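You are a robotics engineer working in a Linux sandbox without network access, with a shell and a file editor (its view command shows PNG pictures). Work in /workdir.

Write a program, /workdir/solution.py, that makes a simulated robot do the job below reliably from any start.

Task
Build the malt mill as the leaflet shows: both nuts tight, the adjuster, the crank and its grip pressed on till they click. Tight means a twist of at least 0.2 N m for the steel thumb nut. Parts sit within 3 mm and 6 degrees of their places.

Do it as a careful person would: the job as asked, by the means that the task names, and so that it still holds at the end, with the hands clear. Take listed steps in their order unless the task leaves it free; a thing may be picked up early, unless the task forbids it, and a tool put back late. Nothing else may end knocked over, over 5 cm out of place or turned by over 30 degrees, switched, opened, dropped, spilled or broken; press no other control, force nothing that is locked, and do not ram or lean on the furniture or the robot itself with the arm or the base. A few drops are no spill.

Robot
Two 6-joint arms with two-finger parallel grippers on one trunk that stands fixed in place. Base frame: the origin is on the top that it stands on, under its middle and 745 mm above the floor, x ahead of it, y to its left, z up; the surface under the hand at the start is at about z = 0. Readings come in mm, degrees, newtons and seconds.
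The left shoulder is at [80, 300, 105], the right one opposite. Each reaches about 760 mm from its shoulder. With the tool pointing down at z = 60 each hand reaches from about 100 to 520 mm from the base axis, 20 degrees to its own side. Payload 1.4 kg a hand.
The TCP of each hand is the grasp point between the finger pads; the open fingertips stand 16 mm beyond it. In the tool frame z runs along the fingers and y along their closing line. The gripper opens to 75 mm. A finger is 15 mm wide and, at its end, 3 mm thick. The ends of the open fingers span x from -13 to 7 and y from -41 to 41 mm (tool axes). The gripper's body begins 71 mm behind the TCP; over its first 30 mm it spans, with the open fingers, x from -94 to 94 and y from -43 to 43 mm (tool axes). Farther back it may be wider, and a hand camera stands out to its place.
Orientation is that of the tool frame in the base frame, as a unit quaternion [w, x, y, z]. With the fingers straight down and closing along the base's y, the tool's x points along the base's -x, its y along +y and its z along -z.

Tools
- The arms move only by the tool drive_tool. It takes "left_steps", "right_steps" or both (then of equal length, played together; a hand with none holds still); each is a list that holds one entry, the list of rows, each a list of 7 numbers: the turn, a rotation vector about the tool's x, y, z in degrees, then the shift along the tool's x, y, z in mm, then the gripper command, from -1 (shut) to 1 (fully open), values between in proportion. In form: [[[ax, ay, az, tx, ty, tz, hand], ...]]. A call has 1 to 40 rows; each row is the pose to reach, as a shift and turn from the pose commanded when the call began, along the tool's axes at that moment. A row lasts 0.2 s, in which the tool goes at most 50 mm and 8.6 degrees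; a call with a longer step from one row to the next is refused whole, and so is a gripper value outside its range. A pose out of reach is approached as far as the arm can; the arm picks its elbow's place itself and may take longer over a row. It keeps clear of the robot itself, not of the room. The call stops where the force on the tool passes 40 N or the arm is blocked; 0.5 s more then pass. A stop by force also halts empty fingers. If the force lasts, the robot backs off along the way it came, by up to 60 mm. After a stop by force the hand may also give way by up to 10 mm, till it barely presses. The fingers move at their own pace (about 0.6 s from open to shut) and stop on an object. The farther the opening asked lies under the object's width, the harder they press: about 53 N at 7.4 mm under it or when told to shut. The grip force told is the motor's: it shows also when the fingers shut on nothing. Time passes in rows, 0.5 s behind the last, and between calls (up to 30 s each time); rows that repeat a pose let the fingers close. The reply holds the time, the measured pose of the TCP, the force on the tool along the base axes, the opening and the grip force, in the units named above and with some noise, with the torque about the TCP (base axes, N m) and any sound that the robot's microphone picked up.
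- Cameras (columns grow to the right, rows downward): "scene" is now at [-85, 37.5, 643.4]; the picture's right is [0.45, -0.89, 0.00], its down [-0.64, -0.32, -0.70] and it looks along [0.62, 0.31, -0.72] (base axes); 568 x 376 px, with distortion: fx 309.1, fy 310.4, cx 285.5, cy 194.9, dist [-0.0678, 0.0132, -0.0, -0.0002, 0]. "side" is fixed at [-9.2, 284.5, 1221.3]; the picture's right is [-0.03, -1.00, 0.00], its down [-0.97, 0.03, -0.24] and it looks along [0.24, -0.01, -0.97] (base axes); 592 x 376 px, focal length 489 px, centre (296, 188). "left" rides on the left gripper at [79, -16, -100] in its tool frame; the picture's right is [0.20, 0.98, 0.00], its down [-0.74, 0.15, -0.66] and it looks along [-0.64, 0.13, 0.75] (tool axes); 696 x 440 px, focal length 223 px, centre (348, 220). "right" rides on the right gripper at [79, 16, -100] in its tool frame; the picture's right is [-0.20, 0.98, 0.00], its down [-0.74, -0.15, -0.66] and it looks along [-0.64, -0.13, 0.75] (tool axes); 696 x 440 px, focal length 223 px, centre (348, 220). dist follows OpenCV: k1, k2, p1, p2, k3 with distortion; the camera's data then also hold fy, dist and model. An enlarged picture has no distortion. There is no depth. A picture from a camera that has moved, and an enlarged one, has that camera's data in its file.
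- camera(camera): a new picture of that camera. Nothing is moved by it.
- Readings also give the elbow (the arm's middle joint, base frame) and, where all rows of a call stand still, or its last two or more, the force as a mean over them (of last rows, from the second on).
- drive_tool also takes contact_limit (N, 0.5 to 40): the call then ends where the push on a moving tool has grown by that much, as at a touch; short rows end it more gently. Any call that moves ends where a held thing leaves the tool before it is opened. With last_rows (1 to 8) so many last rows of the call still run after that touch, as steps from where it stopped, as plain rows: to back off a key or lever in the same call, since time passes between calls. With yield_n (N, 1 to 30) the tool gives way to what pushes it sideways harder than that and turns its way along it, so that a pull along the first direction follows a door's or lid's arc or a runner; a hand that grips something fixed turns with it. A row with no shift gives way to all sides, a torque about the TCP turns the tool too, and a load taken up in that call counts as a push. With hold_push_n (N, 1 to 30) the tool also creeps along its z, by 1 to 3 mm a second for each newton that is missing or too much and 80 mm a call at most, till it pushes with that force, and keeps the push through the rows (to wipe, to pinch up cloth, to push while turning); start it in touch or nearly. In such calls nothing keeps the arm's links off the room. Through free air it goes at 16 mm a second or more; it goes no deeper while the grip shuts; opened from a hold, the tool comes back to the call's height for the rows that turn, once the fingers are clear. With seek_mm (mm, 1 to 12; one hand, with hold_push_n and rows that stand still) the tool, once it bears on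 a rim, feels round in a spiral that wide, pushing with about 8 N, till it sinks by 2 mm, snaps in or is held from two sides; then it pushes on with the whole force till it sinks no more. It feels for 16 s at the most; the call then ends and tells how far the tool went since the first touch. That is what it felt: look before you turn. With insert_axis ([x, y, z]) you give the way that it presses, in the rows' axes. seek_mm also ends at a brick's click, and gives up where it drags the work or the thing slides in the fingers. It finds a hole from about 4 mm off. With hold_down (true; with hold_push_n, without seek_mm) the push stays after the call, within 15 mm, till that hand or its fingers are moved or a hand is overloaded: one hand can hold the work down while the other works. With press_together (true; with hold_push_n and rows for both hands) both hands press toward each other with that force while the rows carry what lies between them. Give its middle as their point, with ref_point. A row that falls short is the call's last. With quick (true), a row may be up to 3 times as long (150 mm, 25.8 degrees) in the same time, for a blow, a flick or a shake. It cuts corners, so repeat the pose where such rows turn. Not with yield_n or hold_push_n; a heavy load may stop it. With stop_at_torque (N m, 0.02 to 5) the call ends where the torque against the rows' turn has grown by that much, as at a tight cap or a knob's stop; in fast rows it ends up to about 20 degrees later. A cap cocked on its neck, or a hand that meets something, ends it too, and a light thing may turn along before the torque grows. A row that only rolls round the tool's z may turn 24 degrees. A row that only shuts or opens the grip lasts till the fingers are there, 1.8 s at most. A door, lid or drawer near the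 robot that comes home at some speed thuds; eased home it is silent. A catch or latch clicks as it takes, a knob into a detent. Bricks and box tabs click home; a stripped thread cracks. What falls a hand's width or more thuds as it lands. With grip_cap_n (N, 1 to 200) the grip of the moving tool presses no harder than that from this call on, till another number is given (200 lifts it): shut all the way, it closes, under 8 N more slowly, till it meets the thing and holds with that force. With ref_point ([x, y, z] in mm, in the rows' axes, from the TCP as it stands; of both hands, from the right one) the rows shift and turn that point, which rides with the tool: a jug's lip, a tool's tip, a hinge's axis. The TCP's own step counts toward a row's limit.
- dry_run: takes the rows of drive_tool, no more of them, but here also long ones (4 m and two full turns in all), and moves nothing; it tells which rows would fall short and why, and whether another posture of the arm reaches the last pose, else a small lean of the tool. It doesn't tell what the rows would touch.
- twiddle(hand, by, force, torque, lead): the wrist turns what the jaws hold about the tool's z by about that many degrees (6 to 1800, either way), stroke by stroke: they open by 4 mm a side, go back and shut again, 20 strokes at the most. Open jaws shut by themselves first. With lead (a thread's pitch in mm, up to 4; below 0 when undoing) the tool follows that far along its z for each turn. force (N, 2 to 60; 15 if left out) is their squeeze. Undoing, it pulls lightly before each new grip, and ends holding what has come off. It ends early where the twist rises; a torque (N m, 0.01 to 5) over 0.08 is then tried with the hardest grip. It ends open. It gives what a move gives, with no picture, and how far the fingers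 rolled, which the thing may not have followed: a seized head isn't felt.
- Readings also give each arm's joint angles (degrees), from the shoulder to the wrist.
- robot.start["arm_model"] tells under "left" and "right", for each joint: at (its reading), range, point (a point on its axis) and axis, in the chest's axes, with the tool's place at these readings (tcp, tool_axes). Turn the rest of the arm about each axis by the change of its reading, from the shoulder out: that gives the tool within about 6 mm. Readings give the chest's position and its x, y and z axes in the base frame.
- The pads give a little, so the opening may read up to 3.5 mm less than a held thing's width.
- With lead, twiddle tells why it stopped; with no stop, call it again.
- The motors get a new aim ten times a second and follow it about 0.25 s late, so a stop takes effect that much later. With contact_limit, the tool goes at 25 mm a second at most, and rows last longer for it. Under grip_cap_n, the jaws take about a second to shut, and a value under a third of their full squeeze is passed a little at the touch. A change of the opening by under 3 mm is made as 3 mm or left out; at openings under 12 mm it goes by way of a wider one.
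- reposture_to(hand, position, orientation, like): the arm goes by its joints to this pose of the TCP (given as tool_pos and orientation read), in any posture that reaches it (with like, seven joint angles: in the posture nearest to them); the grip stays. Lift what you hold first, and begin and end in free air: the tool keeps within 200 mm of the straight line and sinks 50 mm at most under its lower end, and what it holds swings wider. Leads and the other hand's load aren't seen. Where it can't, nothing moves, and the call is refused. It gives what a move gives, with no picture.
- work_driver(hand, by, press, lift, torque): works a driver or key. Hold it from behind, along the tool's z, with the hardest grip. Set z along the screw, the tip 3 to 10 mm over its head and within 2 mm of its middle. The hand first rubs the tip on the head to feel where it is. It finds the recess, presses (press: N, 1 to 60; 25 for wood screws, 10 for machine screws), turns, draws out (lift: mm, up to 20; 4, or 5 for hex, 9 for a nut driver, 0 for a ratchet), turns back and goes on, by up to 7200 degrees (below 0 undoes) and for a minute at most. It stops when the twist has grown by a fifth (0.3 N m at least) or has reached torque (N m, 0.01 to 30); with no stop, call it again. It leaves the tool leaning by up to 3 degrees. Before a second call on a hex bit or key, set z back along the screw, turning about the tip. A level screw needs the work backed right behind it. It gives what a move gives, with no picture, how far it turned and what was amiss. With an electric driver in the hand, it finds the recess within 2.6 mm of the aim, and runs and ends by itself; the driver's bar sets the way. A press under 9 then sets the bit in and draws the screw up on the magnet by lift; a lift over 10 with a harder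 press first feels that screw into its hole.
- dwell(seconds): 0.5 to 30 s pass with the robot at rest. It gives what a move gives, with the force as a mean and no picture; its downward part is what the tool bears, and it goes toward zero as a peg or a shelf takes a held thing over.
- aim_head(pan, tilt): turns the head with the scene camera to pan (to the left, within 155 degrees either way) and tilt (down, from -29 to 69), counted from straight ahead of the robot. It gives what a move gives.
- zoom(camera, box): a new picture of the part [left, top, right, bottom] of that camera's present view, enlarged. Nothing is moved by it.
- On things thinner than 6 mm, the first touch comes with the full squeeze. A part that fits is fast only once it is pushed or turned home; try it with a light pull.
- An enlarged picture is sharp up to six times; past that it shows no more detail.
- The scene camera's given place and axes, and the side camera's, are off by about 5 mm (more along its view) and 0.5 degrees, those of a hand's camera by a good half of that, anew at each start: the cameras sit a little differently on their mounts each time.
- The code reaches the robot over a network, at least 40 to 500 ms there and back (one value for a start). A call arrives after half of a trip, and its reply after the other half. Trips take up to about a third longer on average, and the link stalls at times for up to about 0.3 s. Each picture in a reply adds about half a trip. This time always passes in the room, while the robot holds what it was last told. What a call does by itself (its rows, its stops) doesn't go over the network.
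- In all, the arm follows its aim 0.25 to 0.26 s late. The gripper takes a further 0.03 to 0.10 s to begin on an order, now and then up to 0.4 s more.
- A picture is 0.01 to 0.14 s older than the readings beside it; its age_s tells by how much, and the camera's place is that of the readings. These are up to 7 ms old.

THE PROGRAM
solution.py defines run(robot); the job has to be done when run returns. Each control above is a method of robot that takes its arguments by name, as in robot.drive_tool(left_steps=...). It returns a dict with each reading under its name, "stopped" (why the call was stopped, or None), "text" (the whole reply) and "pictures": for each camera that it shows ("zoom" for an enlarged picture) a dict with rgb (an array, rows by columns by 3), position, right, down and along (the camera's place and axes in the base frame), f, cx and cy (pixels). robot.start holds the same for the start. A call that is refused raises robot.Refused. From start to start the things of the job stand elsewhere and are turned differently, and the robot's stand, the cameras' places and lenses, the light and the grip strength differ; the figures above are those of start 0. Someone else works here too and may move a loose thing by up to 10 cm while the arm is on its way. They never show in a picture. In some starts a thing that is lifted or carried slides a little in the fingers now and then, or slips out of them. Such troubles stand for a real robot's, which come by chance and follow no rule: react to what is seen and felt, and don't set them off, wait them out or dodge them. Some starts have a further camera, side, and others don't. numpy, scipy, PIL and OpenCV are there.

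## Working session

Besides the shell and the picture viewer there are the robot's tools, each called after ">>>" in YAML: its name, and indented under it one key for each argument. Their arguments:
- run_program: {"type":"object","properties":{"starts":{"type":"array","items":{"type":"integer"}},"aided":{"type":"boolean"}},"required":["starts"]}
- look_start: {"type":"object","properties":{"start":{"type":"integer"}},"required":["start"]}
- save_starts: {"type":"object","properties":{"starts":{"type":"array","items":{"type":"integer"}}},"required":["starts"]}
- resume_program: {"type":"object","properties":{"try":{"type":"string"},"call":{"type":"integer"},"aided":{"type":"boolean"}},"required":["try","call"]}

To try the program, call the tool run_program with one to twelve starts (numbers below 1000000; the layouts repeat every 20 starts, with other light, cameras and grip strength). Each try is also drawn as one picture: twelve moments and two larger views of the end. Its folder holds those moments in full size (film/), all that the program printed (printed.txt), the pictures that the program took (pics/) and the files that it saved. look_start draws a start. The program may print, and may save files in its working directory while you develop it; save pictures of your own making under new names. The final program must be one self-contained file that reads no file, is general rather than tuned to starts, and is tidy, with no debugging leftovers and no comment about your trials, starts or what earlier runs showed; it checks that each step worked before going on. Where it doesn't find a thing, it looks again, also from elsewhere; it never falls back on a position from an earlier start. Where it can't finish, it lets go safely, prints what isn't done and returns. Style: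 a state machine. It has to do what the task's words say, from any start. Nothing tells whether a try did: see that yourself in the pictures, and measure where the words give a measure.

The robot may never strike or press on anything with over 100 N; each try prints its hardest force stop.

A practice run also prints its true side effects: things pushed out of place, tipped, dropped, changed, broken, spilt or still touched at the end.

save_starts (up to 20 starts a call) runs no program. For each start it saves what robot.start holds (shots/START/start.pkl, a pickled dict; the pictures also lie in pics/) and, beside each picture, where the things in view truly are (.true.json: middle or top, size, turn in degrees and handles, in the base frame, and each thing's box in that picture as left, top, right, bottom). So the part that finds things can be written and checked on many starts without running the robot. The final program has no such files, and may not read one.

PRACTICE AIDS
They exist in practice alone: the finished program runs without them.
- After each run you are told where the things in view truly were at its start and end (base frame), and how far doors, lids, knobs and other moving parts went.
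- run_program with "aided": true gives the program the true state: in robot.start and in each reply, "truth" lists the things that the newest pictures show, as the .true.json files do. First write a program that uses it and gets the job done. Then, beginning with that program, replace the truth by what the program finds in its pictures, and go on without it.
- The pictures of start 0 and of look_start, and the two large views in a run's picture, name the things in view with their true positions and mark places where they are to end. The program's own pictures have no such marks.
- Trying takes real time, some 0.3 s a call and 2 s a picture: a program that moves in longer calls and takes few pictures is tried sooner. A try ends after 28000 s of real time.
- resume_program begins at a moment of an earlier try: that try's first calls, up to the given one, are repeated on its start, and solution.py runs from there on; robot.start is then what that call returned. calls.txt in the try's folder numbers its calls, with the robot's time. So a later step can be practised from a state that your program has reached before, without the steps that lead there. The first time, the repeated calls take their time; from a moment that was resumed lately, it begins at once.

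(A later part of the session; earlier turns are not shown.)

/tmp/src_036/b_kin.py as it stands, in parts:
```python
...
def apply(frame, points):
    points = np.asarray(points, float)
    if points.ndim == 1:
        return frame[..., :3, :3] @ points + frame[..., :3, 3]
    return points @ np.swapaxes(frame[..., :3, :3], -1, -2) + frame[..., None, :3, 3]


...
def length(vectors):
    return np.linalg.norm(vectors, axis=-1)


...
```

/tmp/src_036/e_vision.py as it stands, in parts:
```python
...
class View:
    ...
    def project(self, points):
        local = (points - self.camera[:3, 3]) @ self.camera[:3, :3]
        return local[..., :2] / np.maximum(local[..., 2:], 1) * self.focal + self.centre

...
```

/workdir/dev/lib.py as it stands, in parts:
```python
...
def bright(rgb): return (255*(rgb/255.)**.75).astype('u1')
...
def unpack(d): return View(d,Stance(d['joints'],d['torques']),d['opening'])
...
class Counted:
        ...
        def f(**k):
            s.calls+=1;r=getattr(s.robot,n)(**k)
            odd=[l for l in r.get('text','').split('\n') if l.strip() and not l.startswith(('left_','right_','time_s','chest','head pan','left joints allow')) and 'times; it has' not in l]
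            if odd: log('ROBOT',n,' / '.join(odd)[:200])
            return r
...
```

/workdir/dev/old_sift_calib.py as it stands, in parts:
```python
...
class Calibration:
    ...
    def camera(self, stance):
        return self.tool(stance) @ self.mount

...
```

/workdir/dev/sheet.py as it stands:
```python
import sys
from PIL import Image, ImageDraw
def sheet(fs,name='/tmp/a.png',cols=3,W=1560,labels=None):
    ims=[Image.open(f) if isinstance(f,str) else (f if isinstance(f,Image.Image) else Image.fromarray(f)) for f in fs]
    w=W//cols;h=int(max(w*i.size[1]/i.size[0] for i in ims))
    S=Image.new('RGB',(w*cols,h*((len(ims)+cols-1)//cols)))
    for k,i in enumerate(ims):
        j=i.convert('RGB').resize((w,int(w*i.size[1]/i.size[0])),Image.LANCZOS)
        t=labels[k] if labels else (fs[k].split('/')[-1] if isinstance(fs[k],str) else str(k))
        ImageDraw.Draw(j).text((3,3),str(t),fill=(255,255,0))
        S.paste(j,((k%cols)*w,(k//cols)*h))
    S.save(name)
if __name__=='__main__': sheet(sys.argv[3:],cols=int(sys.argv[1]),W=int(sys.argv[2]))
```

```bash
cd /workdir; ls runs/036_start506/*.pkl runs/036_start515/*.pkl; awk '/^DONE 8/{f=1} f' runs/036_start515/log.txt | grep  "^TROUBLE\|^found\|^study\|^down\|^missing\|^STATE SURV" | cut -c1-260 | tail -24 | head -16; cd dev; cat > t31.py <<'E'
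from lib import *
def load(run,n):
    D,bench,B,P,L=pickle.load(open(f'/workdir/runs/{run}/survey{n}.pkl','rb'));V=[]
    for d,t,c in D: v=unpack(d);v.tool,v.camera=t,c;V.append(v)
    return V,bench,B,P,L
if __name__=='__main__':
  out=[]
  for run,n,p in (('036_start506',2,(255,570,20)),('036_start515',2,(346,497,20))):
    V,bench,B,P,L=load(run,n);p=apply(bench,np.array(p)-[360,320,0]);print(run,p,[(k,f[:3,3].round().tolist()) for k,f in L])
    for v in sorted(V,key=lambda v:length((v.camera[:3,3]-p)[:2]))[:3]:
        c=v.project(p[None])[0];out.append('/tmp/c%d.png'%len(out));cv2.imwrite(out[-1],cv2.resize(cv2.getRectSubPix(bright(v.rgb),(160,110),tuple(map(float,c))),None,fx=3,fy=3)[...,::-1])
  os.system('python sheet.py 4 1800 '+' '.join(out)+' ../runs/036_start503/ov/19[12].jpg')
E
python t31.py
```

```text
runs/036_start506/survey1.pkl
runs/036_start506/survey10.pkl
runs/036_start506/survey11.pkl
runs/036_start506/survey12.pkl
runs/036_start506/survey13.pkl
runs/036_start506/survey14.pkl
runs/036_start506/survey15.pkl
runs/036_start506/survey16.pkl
runs/036_start506/survey17.pkl
runs/036_start506/survey18.pkl
runs/036_start506/survey19.pkl
runs/036_start506/survey2.pkl
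runs/036_start506/survey20.pkl
runs/036_start506/survey21.pkl
runs/036_start506/survey22.pkl
runs/036_start506/survey23.pkl
runs/036_start506/survey3.pkl
runs/036_start506/survey4.pkl
runs/036_start506/survey5.pkl
runs/036_start506/survey6.pkl
runs/036_start506/survey7.pkl
runs/036_start506/survey8.pkl
runs/036_start506/survey9.pkl
runs/036_start515/survey1.pkl
runs/036_start515/survey2.pkl
runs/036_start515/survey3.pkl
runs/036_start515/survey4.pkl
runs/036_start515/survey5.pkl
study bush bush 0.13 [ -5.7 -5.3 -19.2 15.4 -19.3 -3.4] #250 #251 @809
found [('bush', np.float64(0.57), [523.0, 300.0, 12.0])] @809
study bush bush 0.29 [18.5 -4.6 5.9 -0.3 7.6 -0.2] #252 #253 @814
missing ['bush'] @814
STATE SURVEY t=1672 cpu=78 @814
found [('bush', np.float64(0.45), [358.0, 268.0, 37.0])] @854
study bush bush 0.48 [-21.3 -12. 177.6 -24.3 21.7  2.3] #254 #255 @859
found [('bush', np.float64(0.52), [521.0, 207.0, 7.0])] @859
study bush bush 0.35 [-7.6 -7.1 -2.5 0.2 -8.5 6.5] #256 #257 @864
found [('bush', np.float64(0.72), [517.0, 223.0, 20.0])] @864
study bush bush 0.32 [ -5.9 -5.1 -4.4  6.3 16.4 -10.6] #258 #259 @869
missing ['bush'] @869
study bush bush -0.39 [ -0.1  1.  3. -20.8 -15.5 -2. ] #260 #261 @874
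TROUBLE 9 INSPECT Trouble('the bush is gone from its place')  @874
STATE SURVEY t=1838 cpu=3 @880
found [('bush', np.float64(0.93), [336.0, 497.0, 22.0]), ('bush', np.float64(0.84), [258.0, 465.0, 21.0])] @891
036_start506 [245.35 574.38  19.98] [('nut', [242.0, 64.0, 13.0]), ('nut', [404.0, 113.0, 9.0]), ('crank', [364.0, 134.0, 13.0]), ('adjuster', [278.0, 149.0, 12.0]), ('bush', [405.0, 593.0, 12.0]), ('grip', [194.0, 126.0, 23.0]), ('bush', [200.0, 699.0, 11.0])]
036_start515 [336.33 497.39  20.08] []
```

View /tmp/a.png

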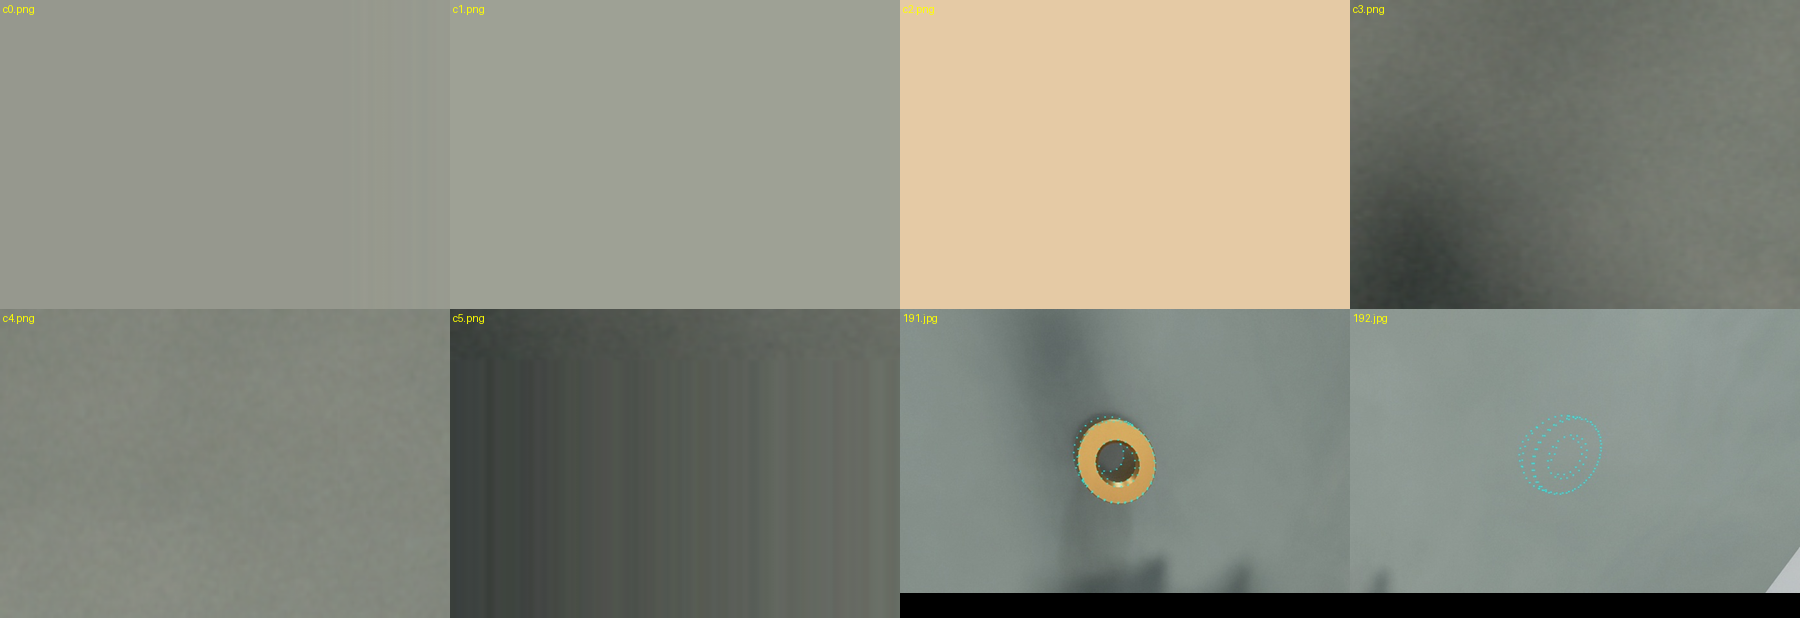

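```bash
cd /workdir; ls; wc -l src/*
```

```text
build
dev
go
pics
runs
shots
solution.py
src
start0
    24 src/a_head.py
   182 src/b_kin.py
    59 src/c_calib.py
   136 src/d_shapes.py
   244 src/e_vision.py
   238 src/f_parts.py
   171 src/g_room.py
   142 src/h_arm.py
    65 src/i_eye.py
   297 src/j_find.py
   272 src/k_plan.py
   545 src/l_hand.py
   379 src/m_builder.py
  2754 total
```

```bash
cd /workdir; cat src/l_hand.py
```

```text
# ---------------------------------------------------------------- looking closely

def spread_along(frame, deviations):
    """The covariance of a twist whose standard deviations are given along the axes of a frame."""
    axes = np.kron(np.eye(2), frame[:3, :3])
    return axes @ np.diag(np.square(deviations, dtype=float)) @ axes.T


def refit(thing, views, spread, pivot=None):
    """The thing's pose after it is moved onto its edges in the views, about the pivot, and the support for that."""
    pivot = thing.kind.middle if pivot is None else pivot
    fit = refine(Shape().add(thing.kind.shape, -pivot), thing.frame @ shift(pivot), views, spread,
                 (1.5, 1.0, 0.6, 0.3, 0.2))
    return fit.frame @ shift(-pivot), fit.support


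def greenness(view, frames):
    """For each pose of the crank, from 0 to 1, how much greener than its surroundings the top of its arm is there."""
    points = apply(frames, np.stack(grid(np.arange(10, 86, 5), (-15, -8, -4, 0, 4, 8, 15), [32]), 1))
    seen, tints = view.shows(points.reshape(-1, 3)).reshape(points.shape[:2]), np.full(points.shape[:2], np.nan)
    red, green, _ = view.colours_at(points[seen]).T + 4
    tints[seen] = np.log(green / red)
    tints = tints.reshape(len(frames), -1, 7)
    inside, beside = tints[..., 1:-1], np.nan_to_num(tints[..., [0, -1]], nan=-1).max(-1, keepdims=True)
    return np.nan_to_num(np.clip((inside - np.maximum(beside, 0)) / 0.1, 0, 1), nan=0.3).mean((1, 2))


class Mill:
    """The base, the parts that sit on it, and how far the crank is swung off the line of the rollers."""

    def __init__(self, base):
        self.base, self.parts, self.swing = base, [], 0.0

    def seat(self, step):
        return self.swung(self.base.frame @ shift(step.seat), self.swing * (step.kind in (CRANK, GRIP)))

    def swung(self, frame, angles):
        """A pose turned about the crank's axis."""
        axis = self.base.frame @ shift(CRANK_SEAT)
        return axis @ turn(2, angles) @ inverse(axis) @ frame

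    def swing_of(self, pin):
        """How far the crank is swung if its pin stands at a point."""
        return heading(apply(inverse(self.base.frame), pin) - CRANK_SEAT)

    def set_swing(self, swing):
        for part in self.parts:
            if part.kind is CRANK:
                part.frame = self.swung(part.frame, swing - self.swing)
        self.swing = swing

    def bared(self, views):
        """The views without what the crank hides in them."""
        return [view.behind(view.blockers + [part for part in self.parts if part.kind is CRANK]) for view in views]

    def whole(self):
        shape = Shape().add(BASE.shape, np.zeros(3))
        for part in self.parts:
            if part.kind not in (CRANK, GRIP):
                shape.add(part.kind.shape, apply(inverse(self.base.frame), part.frame[:3, 3]))
        return Thing(Kind("mill", shape), self.base.frame)

    def move_to(self, frame):
        move = level([*frame[:2, 3], heading(frame[:3, 0])]) @ inverse(self.base.frame)
        for thing in (self.base, *self.parts):
            thing.frame = move @ thing.frame

    def search(self, view):
        """Finds the mill in a wide view, where it may have been pushed by a hand's width."""
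        shape, frame = self.whole().kind.shape, self.base.frame
        guesses = [displaced(frame, 112, 4, [yaw]) for yaw in range(-36, 37, 4)]
        leads = [frame] + leads_among(shape, guesses, [view], 4)[:3]
        fits = [refine(shape, lead, [view], [0.3, 0.3, 3, 5, 5, 1], (4, 2.5, 1.5, 1, 0.6)) for lead in leads]
        log("search", [10 * fit.support for fit in fits], views=[view], things=[Thing(Kind("mill", shape), max(fits, key=lambda fit: fit.support).frame)])
        self.move_to(max(fits, key=lambda fit: fit.support).frame)

    def locate(self, views):
        """Corrects the mill's place by views that show much of it, and returns how it lies off that in them."""
        whole, views = self.whole(), self.bared(views)
        whole.frame = best_of(whole.kind.shape, displaced(whole.frame, 5, 1, (-3, -1.5, 0, 1.5, 3)), views[:1], 1.5)[0]
        frame, support = refit(whole, views, [0.3, 0.3, 1, 2, 2, 1], 40 * UP)
        log("mill", support, offset_from(frame, self.base.frame), views=views, things=[Thing(whole.kind, frame)])
        if support < 0.2:
            raise Trouble("the mill is not where it was")
        self.move_to(frame)
        return frame @ inverse(self.base.frame)

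    def offset(self, views):
        """How the mill lies off its place, by the little that the calibration misses in the posture of the views."""
        whole = self.whole()
        frame, support = refit(whole, self.bared(views), [0.15, 0.15, 0.25, 0.7, 0.7, 0.7], 60 * UP)
        log("offset", support, offset_from(frame, self.base.frame), views=views, things=[Thing(whole.kind, frame)])
        return frame @ inverse(self.base.frame), support

    def find_crank(self, view):
        """Finds in a view from above which way the crank points; says if it is on its shaft at all."""
        def fitted(frame, spread):
            views = [view.behind([Thing(GRIP, frame @ shift(CRANK_PIN))])]
            return refit(Thing(CRANK, frame), views, spread, 28 * UP)

        seat = self.base.frame @ shift(CRANK_SEAT)
        frames = raised(seat @ spins(1.5), (0, 6))
        lead = frames[greenness(view, frames).argmax()]
        guesses = raised(lead @ turn(2, np.arange(-3, 3.1, 0.5)), (-6, 0, 6))
        leads = [lead] + leads_among(CRANK.shape, [guesses], [view], 1.5)
        frame, support = max((fitted(lead, [1, 2, 1, 2, 2, 2]) for lead in leads), key=lambda fit: fit[1])
        log("top", support, greenness(view, frame[None])[0], offset_from(frame, seat), views=[view], things=[Thing(CRANK, frame)])
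        if support < 0.3 or greenness(view, frame[None])[0] < 0.5:
            return False
        found = inverse(seat) @ frame
        self.set_swing(heading(found[:3, 0]))
        fix = self.locate([view.behind([Thing(CRANK, frame), Thing(GRIP, frame @ shift(CRANK_PIN))])])
        centred = fix @ self.base.frame @ shift(CRANK_SEAT + found[2, 3] * UP) @ pose(found[:3, :3])
        frame = inverse(fix) @ fitted(centred, [0.5, 0.5, 1, 0.5, 0.5, 1.5])[0]
        self.set_swing(self.swing_of(apply(frame, CRANK_PIN)))
        log("swing", self.swing, offset_from(frame, self.base.frame @ shift(CRANK_SEAT)))
        return True


# ---------------------------------------------------------------- the skills of the hand

# Where a part that catches is tried next: along and across the camera's line of sight.
PECKS = (0, 0), (0, 0), (0, 0), (1.3, 0), (-1.3, 0), (0, 1.3), (0, -1.3), (2.6, 0), (-2.6, 0), (0, 0), (4, 0), (-4, 0)
THREAD_PITCH, MILL_HEIGHT = 1.25, 265.0


class Hand:
    """Takes, carries and fits parts, guided by its camera."""

    def __init__(self, arm):
        self.arm, self.room, self.grasp = arm, arm.room, None
        self.drift = np.zeros(3)  # how far off its known place the thing at the fingers is seen in this posture

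    def carried(self):
        """The held part, where it is in the room."""
        return Thing(self.room.held.kind, self.arm.tool @ self.room.held.frame)

    def look(self, points):
        return take_view(self.arm, points)

    def look_from(self, points, distances, tilts, apart_from=(), above=0.0, along=(0, 0, 0)):
        """Goes to a near viewpoint with a free sight and takes a picture of the points.

        It is best unlike those of some views, and along a direction; the hand stays above a height.
        """
        middle = points.mean(0)
        for leeway in (0, 15, 45):
            postures, ways = viewpoints(self.room, points, (distances[0], distances[1] + 3 * leeway),
                                        (max(tilts[0] - leeway, 0), min(tilts[1] + leeway, 80)), self.arm.width, above)
            if len(postures) > (leeway < 45) * 5:
                break
        else:
            raise Trouble("no place to look from")
        seen = share_in_view(self.room.calibration, self.room.calibration.tool(postures), points, self.arm.width)
        costs = effort(postures, self.arm.target) - 900 * np.abs(ways @ along) - 900 * seen
        sights = middle + ways[:, None] * np.arange(10, 150, 10)[:, None]
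        for view in apart_from:
            costs += 12 * np.maximum(35 - angle_between(ways, view.camera[:3, 3] - middle), 0)
        for thing in self.room.things:
            if not thing.is_block and thing.distance(middle) > 0:
                costs += 80 * np.sum(thing.distance(sights) < 6, 1)
        self.arm.travel(postures[costs.argmin()])
        return self.look(points)

    def follow(self, path, fastest=10.0):
        self.arm.glide(path, np.full(len(path), FAR), fastest)

    def back_off(self):
        self.follow(self.room.way_out(self.room.calibration.tool(self.arm.target), self.arm.width))

    def come_in(self, tool, opening):
        """Goes to a tight pose of the tool by its best straight way in."""
        path = self.room.way_out(tool, opening)
        self.arm.travel(path[-1], opening)
        self.follow(path[::-1], 6)

    def study(self, part, above):
        """Looks at a resting part from two sides; returns what it turns out to be, and a view of its surroundings."""
        distances = np.add((120, 170), 0.9 * above or part.kind.shape.size / 3)
        points, others = part.surround(18), self.room.without(part)
        views = [self.look_from(points, distances, (0, 25), above=above)]
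        wide = self.look(part.surround(60))
        blind_hole = part.frame[:3, 2] * [1, 1, 0] * (part.kind in (GRIP, ADJUSTER))
        views.append(self.look_from(points, distances, (30, 50), views, above, blind_hole))
        views = [view.among(others, part) for view in views]
        leads = ranked(glance(guess.dropped(others), views, 16) for guess in [part] + twins(part))
        find = ranked(identify(lead.thing.dropped(others), views, others) for lead in leads[:2])[0]
        log("study", part.kind.name, find.thing.kind.name, find.score, offset_from(find.thing.frame, part.frame), views=views, things=[find.thing])
        return find, wide

    def sight(self, part, expected):
        """Takes one more picture of a resting part and corrects its pose, which may have changed a little."""
        views = [self.look(part.surround(8)).among(self.room.things, part)]
        if views[0].shows(part.skin()).mean() < 0.35:
            return
        tilt = 2 if abs(expected[2, 2]) < 0.99 else 0.3
        frame, support = refit(Thing(part.kind, expected), views, [tilt / 2, tilt / 2, 1, 0.8, 0.8, 0.6])
        moved = best_of(part.kind.shape, displaced(expected, 7, 1, (-4, 0, 4)), views, 1)[0]
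        other = refit(Thing(part.kind, moved), views, [tilt, tilt, 3, 2, 2, 0.6])
        if other[1] > support + 0.08:
            frame, support = other
        log("sight", part.kind.name, support, other[1], offset_from(frame, expected), views=views, things=[Thing(part.kind, frame)])
        part.frame = frame
        if support < 0.22 or length(offset_from(frame, expected)[3:]) > 4.5:
            raise Trouble(f"the {part.kind.name} is not where it was")

    def close_in(self, part, plan):
        """Puts the open fingers around a part, looking at it on the way."""
        arm, room = self.arm, self.room
        part.frame = plan.source
        path = room.way_out(part.frame @ plan.grasp.frame, plan.opening)
        away = room.calibration.tool(path[-1])[:3, 3] - room.calibration.tool(path[0])[:3, 3]
        arm.travel(path[-1], plan.opening)
        self.sight(part, plan.source)
        for share in (0.55, 0, 0):
            arm.slide(shift(share * away) @ part.frame @ plan.grasp.frame, 6)
            arm.settle()
            self.sight(part, plan.source)
            miss = length(apply(part.frame @ plan.grasp.frame - arm.tool, PAD_POINTS[1]))
            if miss < 2:
                break
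        log("miss", miss, arm.lag(), arm.width)
        self.drift = apply(part.frame - plan.source, part.kind.middle)
        if miss > (3.2 if part.kind.is_small else 5):
            raise Trouble(f"the fingers do not get around the {part.kind.name}")

    def clasp(self, part, plan):
        """Grasps a part as planned."""
        arm, room, self.grasp = self.arm, self.room, plan.grasp
        self.close_in(part, plan)
        held = inverse(arm.tool) @ part.frame
        arm.set_jaws(SHUT)
        log("shut", arm.width, arm.reply["left_finger_force"], arm.lag())
        self.check_hold()
        room.things.remove(part)
        room.held = Thing(part.kind, shift([0, -apply(held @ plan.grasp.frame, PAD_POINTS[1])[1], 0]) @ held)

    def take(self, part, plan):
        """Grasps a part as planned and lifts it."""
        arm = self.arm
        self.clasp(part, plan)
        arm.play([arm.target] * 2, self.weight())
        if plan.rise > LIFT:
            arm.slide(shift(plan.rise * UP) @ arm.tool, 6)
        for _ in range(5):  # a heavy part may turn in the fingers for as long as its far end stays down
            self.back_off()
            log("lifted", arm.lag(), arm.reply["left_wrist_force"])
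            if self.sight_held() < 7:
                break

    def weight(self):
        held = self.room.held
        return Load(-held.kind.weight * UP, apply(held.frame, held.kind.centre)) if held else Load()

    def is_holding(self):
        return self.grasp.width - 4.5 < self.arm.width < self.grasp.width + 2

    def check_hold(self):
        if not self.is_holding():
            raise Trouble("the fingers do not hold the part")

    def sight_held(self, views=()):
        """Corrects the pose of the part between the fingers, and returns how far it has slid or turned there, in mm.

        A picture tells little of a slide along its line of sight, so that takes more evidence.
        """
        self.check_hold()
        views = views or [self.look(self.carried().surround(6))]
        part, tool, held, pad = self.carried(), views[-1].tool, self.room.held.frame, PAD_POINTS[1]
        views, pivot = [view.among(self.room.things, part) for view in views], apply(inverse(held), pad)
        shape = part.kind.shape

        def slipped(angles, depths):
            angle, aside, deep = grid(angles, np.arange(-8, 9), depths)
            slides = shift(np.outer(aside, ASIDE) + np.outer(deep, DEEP))
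            return tool @ slides @ shift(pad) @ turn(1, angle) @ shift(-pad) @ held

        def merit(fit):
            slide = abs(apply(fit[0] - part.frame, pivot) @ tool[:3, :3] @ DEEP)
            angle = length(offset_from(fit[0], part.frame)[:3])
            return fit[1] - (fit is not fits[0]) * (0.04 + 0.02 * slide + 0.003 * angle)

        fits = [refit(part, views, spread_along(tool, [1, 2, 1, 0.7, 0.7, 0.7]), pivot)]
        angles = np.arange(-8, 8, 90 / shape.size)
        searches = [([0], [-16, 0, 16]), (np.arange(-6, 7, 3), [-16, 0, 16])]
        if fits[0][1] < 0.25:
            searches.append(([0], np.arange(-80, 81, 16)))
        for depths, middles in searches:
            lead = leads_among(shape, [slipped(middle + angles, depths) for middle in middles], views[:1], 1.2)[0]
            fits.append(refit(Thing(part.kind, lead), views, spread_along(tool, [2, 4, 2, 2.5, 0.7, 2.5]), pivot))
        frame, support = max(fits, key=merit)
        log("held", "/".join("%.2f" % fit[1] for fit in fits), offset_from(inverse(tool) @ frame, held), self.arm.width, views=views, things=[Thing(part.kind, frame)])
        if support < 0.15:
            raise Trouble(f"the {part.kind.name} is not to be seen between the fingers")
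        self.room.held.frame = inverse(tool) @ frame
        return length(apply(frame - part.frame, shape.corners)).max()

    def plan_for(self, spots):
        """How the part, as it is held now, is left on the first of the spots that allows it."""
        grasp = replace(self.grasp, frame=inverse(self.room.held.frame))
        for spot, slack in itertools.product(spots, (5, 2)):
            (cost,), (target,) = hardships(self.room, spot, [grasp], self.room.things, slack)
            if np.isfinite(cost):
                return Plan(cost, grasp, grasp.width + 2 * slack, None, target, spot)
        raise Trouble("the part cannot be left there as it is held")

    def bring(self, plan, height):
        """Carries the held part to a height over its spot; returns the plan, made anew if the part has slid."""
        arm, room, path = self.arm, self.room, None
        for _ in range(4):
            slip = to_twist(room.held.frame @ plan.grasp.frame)
            if length(slip[:3]) > 6 or length(slip[3:]) > 3.5:
                plan = self.plan_for([plan.spot])
                log("replanned", slip, plan.cost)
            elif path is not None:
                break
            path = room.way_out(plan.spot.lift(height) @ plan.target @ inverse(room.held.frame), arm.width)
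            arm.travel(path[-1])
            self.sight_held()
        arm.slide(plan.spot.lift(height) @ plan.target @ inverse(room.held.frame), 6)
        return plan

    def line_up(self, mill, step):
        """Looks at the held part and at the mouth of its seat; returns how the mill and that mouth lie off."""
        mouth = apply(mill.seat(step), step.entry * UP)
        views = [self.look(np.concatenate([around(mouth, 50), self.carried().corners()])), self.look(around(mouth, 22))]
        self.sight_held(views)
        views = [view.behind([self.carried()]) for view in views]
        (fix, support), sway = mill.offset(views), np.zeros(3)
        for host in mill.parts:
            if host.kind is step.loose_host:
                others = [part for part in mill.parts if part is not host]
                views = [view.behind(view.blockers + others) for view in views]
                spread = [0.5] * 6 if host.kind is CRANK else [0.5, 0.5] + [0.05] * 4
                frame, support = refit(Thing(host.kind, fix @ host.frame), views, spread, 8 * UP)
                sway = apply(frame @ inverse(host.frame) - fix, mouth) * [1, 1, 0]
                log("sway", support, sway, views=views[1:], things=[Thing(host.kind, frame)])
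        if support < 0.1:
            raise Trouble(f"the seat of the {step.kind.name} is not where it was")
        self.drift = apply(fix, mouth) - mouth + sway
        return fix, sway

    def insert(self, mill, step, plan):
        """Lines the held part up over its seat by sight and lowers it, trying around where it catches."""
        arm, room = self.arm, self.room
        fix, sway, trim, height = np.eye(4), np.zeros(3), np.zeros(3), step.entry + 4

        def tool_at(height):
            aside = peck - trim + sway * np.clip((height - 9) / 18, 0, 1)
            return shift(aside) @ fix @ plan.spot.lift(height - step.drop) @ plan.target @ inverse(room.held.frame)

        def go(*heights):
            """Goes through the heights and tells how far off the last the part has ended."""
            arm.play(room.calibration.solve(np.array([tool_at(height) for height in heights + heights[-1:]])))
            self.check_hold()
            log("go", heights[-1], peck, trim, arm.lag(room.held.frame[:3, 3]) - trim, arm.push, arm.clicks)
            return arm.lag(room.held.frame[:3, 3]) - trim

        for attempt, (along, across) in enumerate(PECKS):
            if attempt in (0, 2, 9):
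                fix, sway = self.line_up(mill, step)
            peck = apply(turn(2, heading(arm.tool[:3, :3] @ DEEP)), [along, across, 0])
            for _ in range(3):
                off = go(height + 2, height + 2, height + 0.5, height - 1)
                trim[:2] += 0.7 * off[:2]
                if length(trim) > 6:
                    raise Trouble("something holds the hand off its place")
                if length(off[:2]) < 0.7:
                    break
            aim, idle, behind, floor = height - 1, arm.push, off[2], step.slack - 8
            while aim > floor and length(off[:2]) < 4 and off[2] - behind < (5.5 if arm.push < idle + 3.5 else 2.5):
                below = [mouth for mouth in (step.entry, *step.catches, floor + 5) if mouth < aim + 5]
                last, aim = aim, max(aim - np.clip(aim - max(below, default=0) - 2, 5, 15), floor)
                off = go(*np.linspace(last, aim, 5)[1:])
            engaged = 0.75 * min((step.entry, *step.catches)) * (attempt > 1 and step.kind not in ROLLERS)
            if aim + off[2] < max(step.slack, engaged) and length(off[:2]) < 5:
                return
            height = step.entry + 4
            if length(off[:2]) < 4 and attempt + 1 < len(PECKS):
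                height = min(aim + off[2] + 4, height)
            go(*np.linspace(aim, height, int((height - aim) / 4) + 3)[1:])
        raise Trouble(f"the {step.kind.name} does not go in")

    def press(self, force, point, depth):
        """Presses down at a point of the tool, harder and harder till it clicks or slips, and lets up again."""
        arm, clicks = self.arm, self.arm.clicks
        arm.target = arm.joints
        for push in np.linspace(0, force, int(force / 5) + 2)[1:]:
            arm.play([arm.target] * 3, Load(push * UP, point))
            log("press", push, arm.lag(point), arm.reply["left_wrist_force"], arm.clicks)
            if arm.clicks > clicks or max(-arm.lag(point)[2] - depth + 3, length(arm.lag(point)[:2])) > 7 + 0.2 * push:
                break
        arm.target = arm.joints
        arm.play([arm.target] * 4, self.weight())

    def straighten(self, mill):
        """Swings the crank by its held grip onto the line of the rollers, or as far as the arm can follow."""
        arm, room = self.arm, self.room
        others = [thing for thing in room.things if thing.kind is not CRANK]
        self.sight_held()
        for _ in range(7):
            mill.set_swing(mill.swing_of(self.carried().middle() - self.drift))
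            angles = np.linspace(0, -0.8 * mill.swing, 20)
            joints, costs = strain(room.calibration, mill.swung(room.calibration.tool(arm.target), angles))
            gaps = room.gaps(joints, arm.width + 10, things=others).min(1)
            free = np.argmin(np.r_[np.isfinite(costs) & (gaps > 2), False])
            log("straighten", mill.swing, free, self.drift, arm.lag(), arm.reply["left_wrist_force"])
            if abs(mill.swing) < 0.3 or free < 2:
                break
            self.follow(joints[:free], 4)

    def sight_crank(self, mill):
        """Looks from above which way the crank points; says if it is on its shaft at all."""
        seat, views = mill.swung(mill.base.frame @ shift(CRANK_SEAT), mill.swing), []
        plate = Thing(PLATE, mill.base.frame @ shift(PLATE_SEAT))
        for points, distances in ((np.r_[Thing(CRANK, seat).surround(25), plate.corners()], (230, 290)),
                                  (patch(seat[:3, 3], 125), (290, 340))):
            views.append(self.look_from(points, distances, (0, 15), views, MILL_HEIGHT))
            if mill.find_crank(views[-1]):
                return True
        return False

    def poke(self, part, force, depth):
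        """Presses on top of a part with the shut fingertips."""
        tool = plan_poke(self.room, apply(part.frame @ spins(60 if part.kind.is_round else 180), part.kind.crown))
        self.come_in(shift(6 * UP) @ tool, SHUT)
        self.arm.settle(FINGERTIP)
        self.arm.slide(shift(-2 * UP) @ tool, 3)
        self.press(force, FINGERTIP, depth)
        self.back_off()

    def drag(self, part):
        """Draws a low part into the open with the shut fingertips on top of it."""
        arm, (tool, way), source = self.arm, plan_drag(self.room, part), part.frame
        self.come_in(shift(8 * UP) @ tool, SHUT)
        arm.settle(FINGERTIP)
        self.sight(part, source)
        tool = shift(apply(part.frame - source, part.kind.middle)) @ tool
        arm.slide(tool, 3)
        arm.play([arm.target] * 4, Load((6 + part.kind.weight) * UP, FINGERTIP))
        log("drag", way, describe(tool), arm.lag(FINGERTIP), arm.reply["left_wrist_force"])
        arm.slide(shift(way) @ tool, 5)
        log("dragged", arm.lag(FINGERTIP), arm.reply["left_wrist_force"])
        part.frame = shift(way + arm.lag(FINGERTIP) * [1, 1, 0]) @ source
        arm.slide(shift(6 * UP) @ arm.tool, 3, load=Load())
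        self.back_off()

    def release(self, opening):
        """Lets go of the held part, first only just, so that it comes to rest; returns the part."""
        arm, part = self.arm, self.carried()
        arm.target, arm.bias = arm.joints, np.zeros(6)
        self.room.held = None
        self.room.things.append(part)
        arm.play([arm.target] * 8, Load(), min(self.grasp.width + 2.5, opening))
        arm.set_jaws(opening)
        return part

    def put_down(self, plan):
        """Sets the held part on the mat and returns it."""
        plan = self.bring(plan, 3)
        self.arm.slide(shift(-2 * UP) @ plan.target @ inverse(self.room.held.frame), 2)
        log("down", self.arm.lag(), self.arm.push)
        return self.release(plan.opening)

    def gauge(self, mill, step, least_support):
        """Looks at a seat from one side, or from more if in doubt; returns the part as it is there, or None."""
        part, views, swings = Thing(step.kind, mill.seat(step)), [], step.kind in (CRANK, GRIP)
        found = None
        for _ in range(3):
            pair = [self.look_from(np.r_[around(part.middle(), 55), part.corners()], (150, 220), (45, 70), views),
                    self.look(np.r_[part.surround(8), part.surround(8) + 12 * UP])]
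            bare = [view.behind([part]) for view in pair]
            fix = mill.offset(bare)[0] if views or swings else mill.locate(bare)
            part.frame = seat = mill.seat(step)
            views += [view.moved(inverse(fix)).behind([mill.base] + mill.parts) for view in pair]
            guesses = seat @ turn(1, np.arange(-1, 7.0)) if step.kind is CRANK else displaced(seat, 1.5, 1.5)
            groups = np.array_split(raised(guesses, np.arange(-2, min(step.entry, 44), 0.5)), 5)
            lead = Thing(step.kind, leads_among(step.kind.shape, groups, views[1::2], 0.8)[0])
            frame, support = refit(lead, views[1::2], [1, 1, 1, 0.7, 0.7, 1.5])
            log("gauge", step.kind.name, support, offset_from(frame, seat), views=views[-1:], things=[Thing(step.kind, frame)])
            if support > least_support:
                found = Thing(step.kind, frame)
                if len(views) > 2 or (frame - seat)[2, 3] < SEATED:
                    break
        return found

    def screw(self, mill, step, nut):
        """Turns a nut down its thread, stroke by stroke and looking how far it has got, till it is tight."""
        arm, room, seat, fix = self.arm, self.room, mill.seat(step), np.eye(4)
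        grasp, first, last = plan_strokes(room, nut, seat)
        height, axis = max((nut.frame - seat)[2, 3], 0), apply(inverse(grasp.frame), NUT.centre)
        log("strokes", first, last, describe(seat @ turn(2, first) @ grasp.frame), height)

        def tools(angles):
            """The poses of the tool at some angles of the stroke, following the thread."""
            heights = np.maximum(height + THREAD_PITCH * (np.asarray(angles) - first) / 360, 0)
            return fix @ seat @ shift(np.outer(heights, UP)) @ turn(2, angles) @ grasp.frame

        def swing_to(start, end, pace, **changes):
            angles = np.r_[np.linspace(start, end, int(abs(end - start) / pace) + 2)[1:], end]
            arm.play(room.calibration.solve(tools(angles)), **changes)

        def tighten():
            """Makes a slow stroke, and returns the highest twist that has lasted."""
            angle, twists, peak = first, [0.0, 0.0], 0.0
            while angle > last and peak < AMPLY_TIGHT:
                start, angle = angle, max(angle - (3.5 if twists[-1] > 0.08 else 7), last)
                swing_to(start, angle, 2)
                twists.append(arm.twist)
                peak = max(peak, np.mean(twists[-3:]))
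            log("tight", peak, " ".join("%.2f" % twist for twist in twists[2:]))
            swing_to(angle, max(angle - 35, last), 3)
            return peak

        self.come_in(tools([first])[0], STROKE_OPENING)
        resists, peaks = False, [0.0, 0.0]
        for stroke in range(int(4000 / (first - last))):
            if stroke % 3 == 0:
                views = [self.look(around(nut.middle(), 45)), self.look(nut.surround(12))]
                fix = mill.offset([view.behind([nut]) for view in views])[0]
                views, heights = [views[1].behind([mill.base] + mill.parts)], np.arange(-1, height + 3, 0.25)
                frame, agreement = best_of(NUT.shape, fix @ seat @ shift(np.outer(heights, UP)), views, 0.7)
                log("nut", agreement, height, (frame - fix @ seat)[2, 3], views=views, things=[Thing(NUT, frame)])
                height = (frame - fix @ seat)[2, 3] if agreement > 0.2 else height
                swing_to(first, first, 1)
            arm.settle(axis)
            arm.set_jaws(SHUT)
            if abs(arm.width - grasp.width + 1) > 4:
                raise Trouble("the fingers do not hold the nut")
            arm.play([arm.target] * 2, Load(step.push * UP, axis))
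            if resists:
                peaks.append(tighten())
            else:
                swing_to(first, last, 7)
            log("stroke", stroke, height, arm.twist, arm.reply["left_wrist_force"], arm.lag(axis), arm.width, arm.reply["left_finger_force"])
            height = max(height + THREAD_PITCH * (last - first) / 360, 0)
            resists, nut.frame = arm.twist > 0.15 or height < 0.2, seat @ shift(height * UP)
            arm.target, arm.bias = arm.joints, np.zeros(6)
            arm.set_jaws(STROKE_OPENING, Load())
            if peaks[-1] >= AMPLY_TIGHT or min(peaks[-2:]) >= TIGHT:
                return
            swing_to(last, first, 14, quick=True)
        raise Trouble("the nut does not get tight")
```

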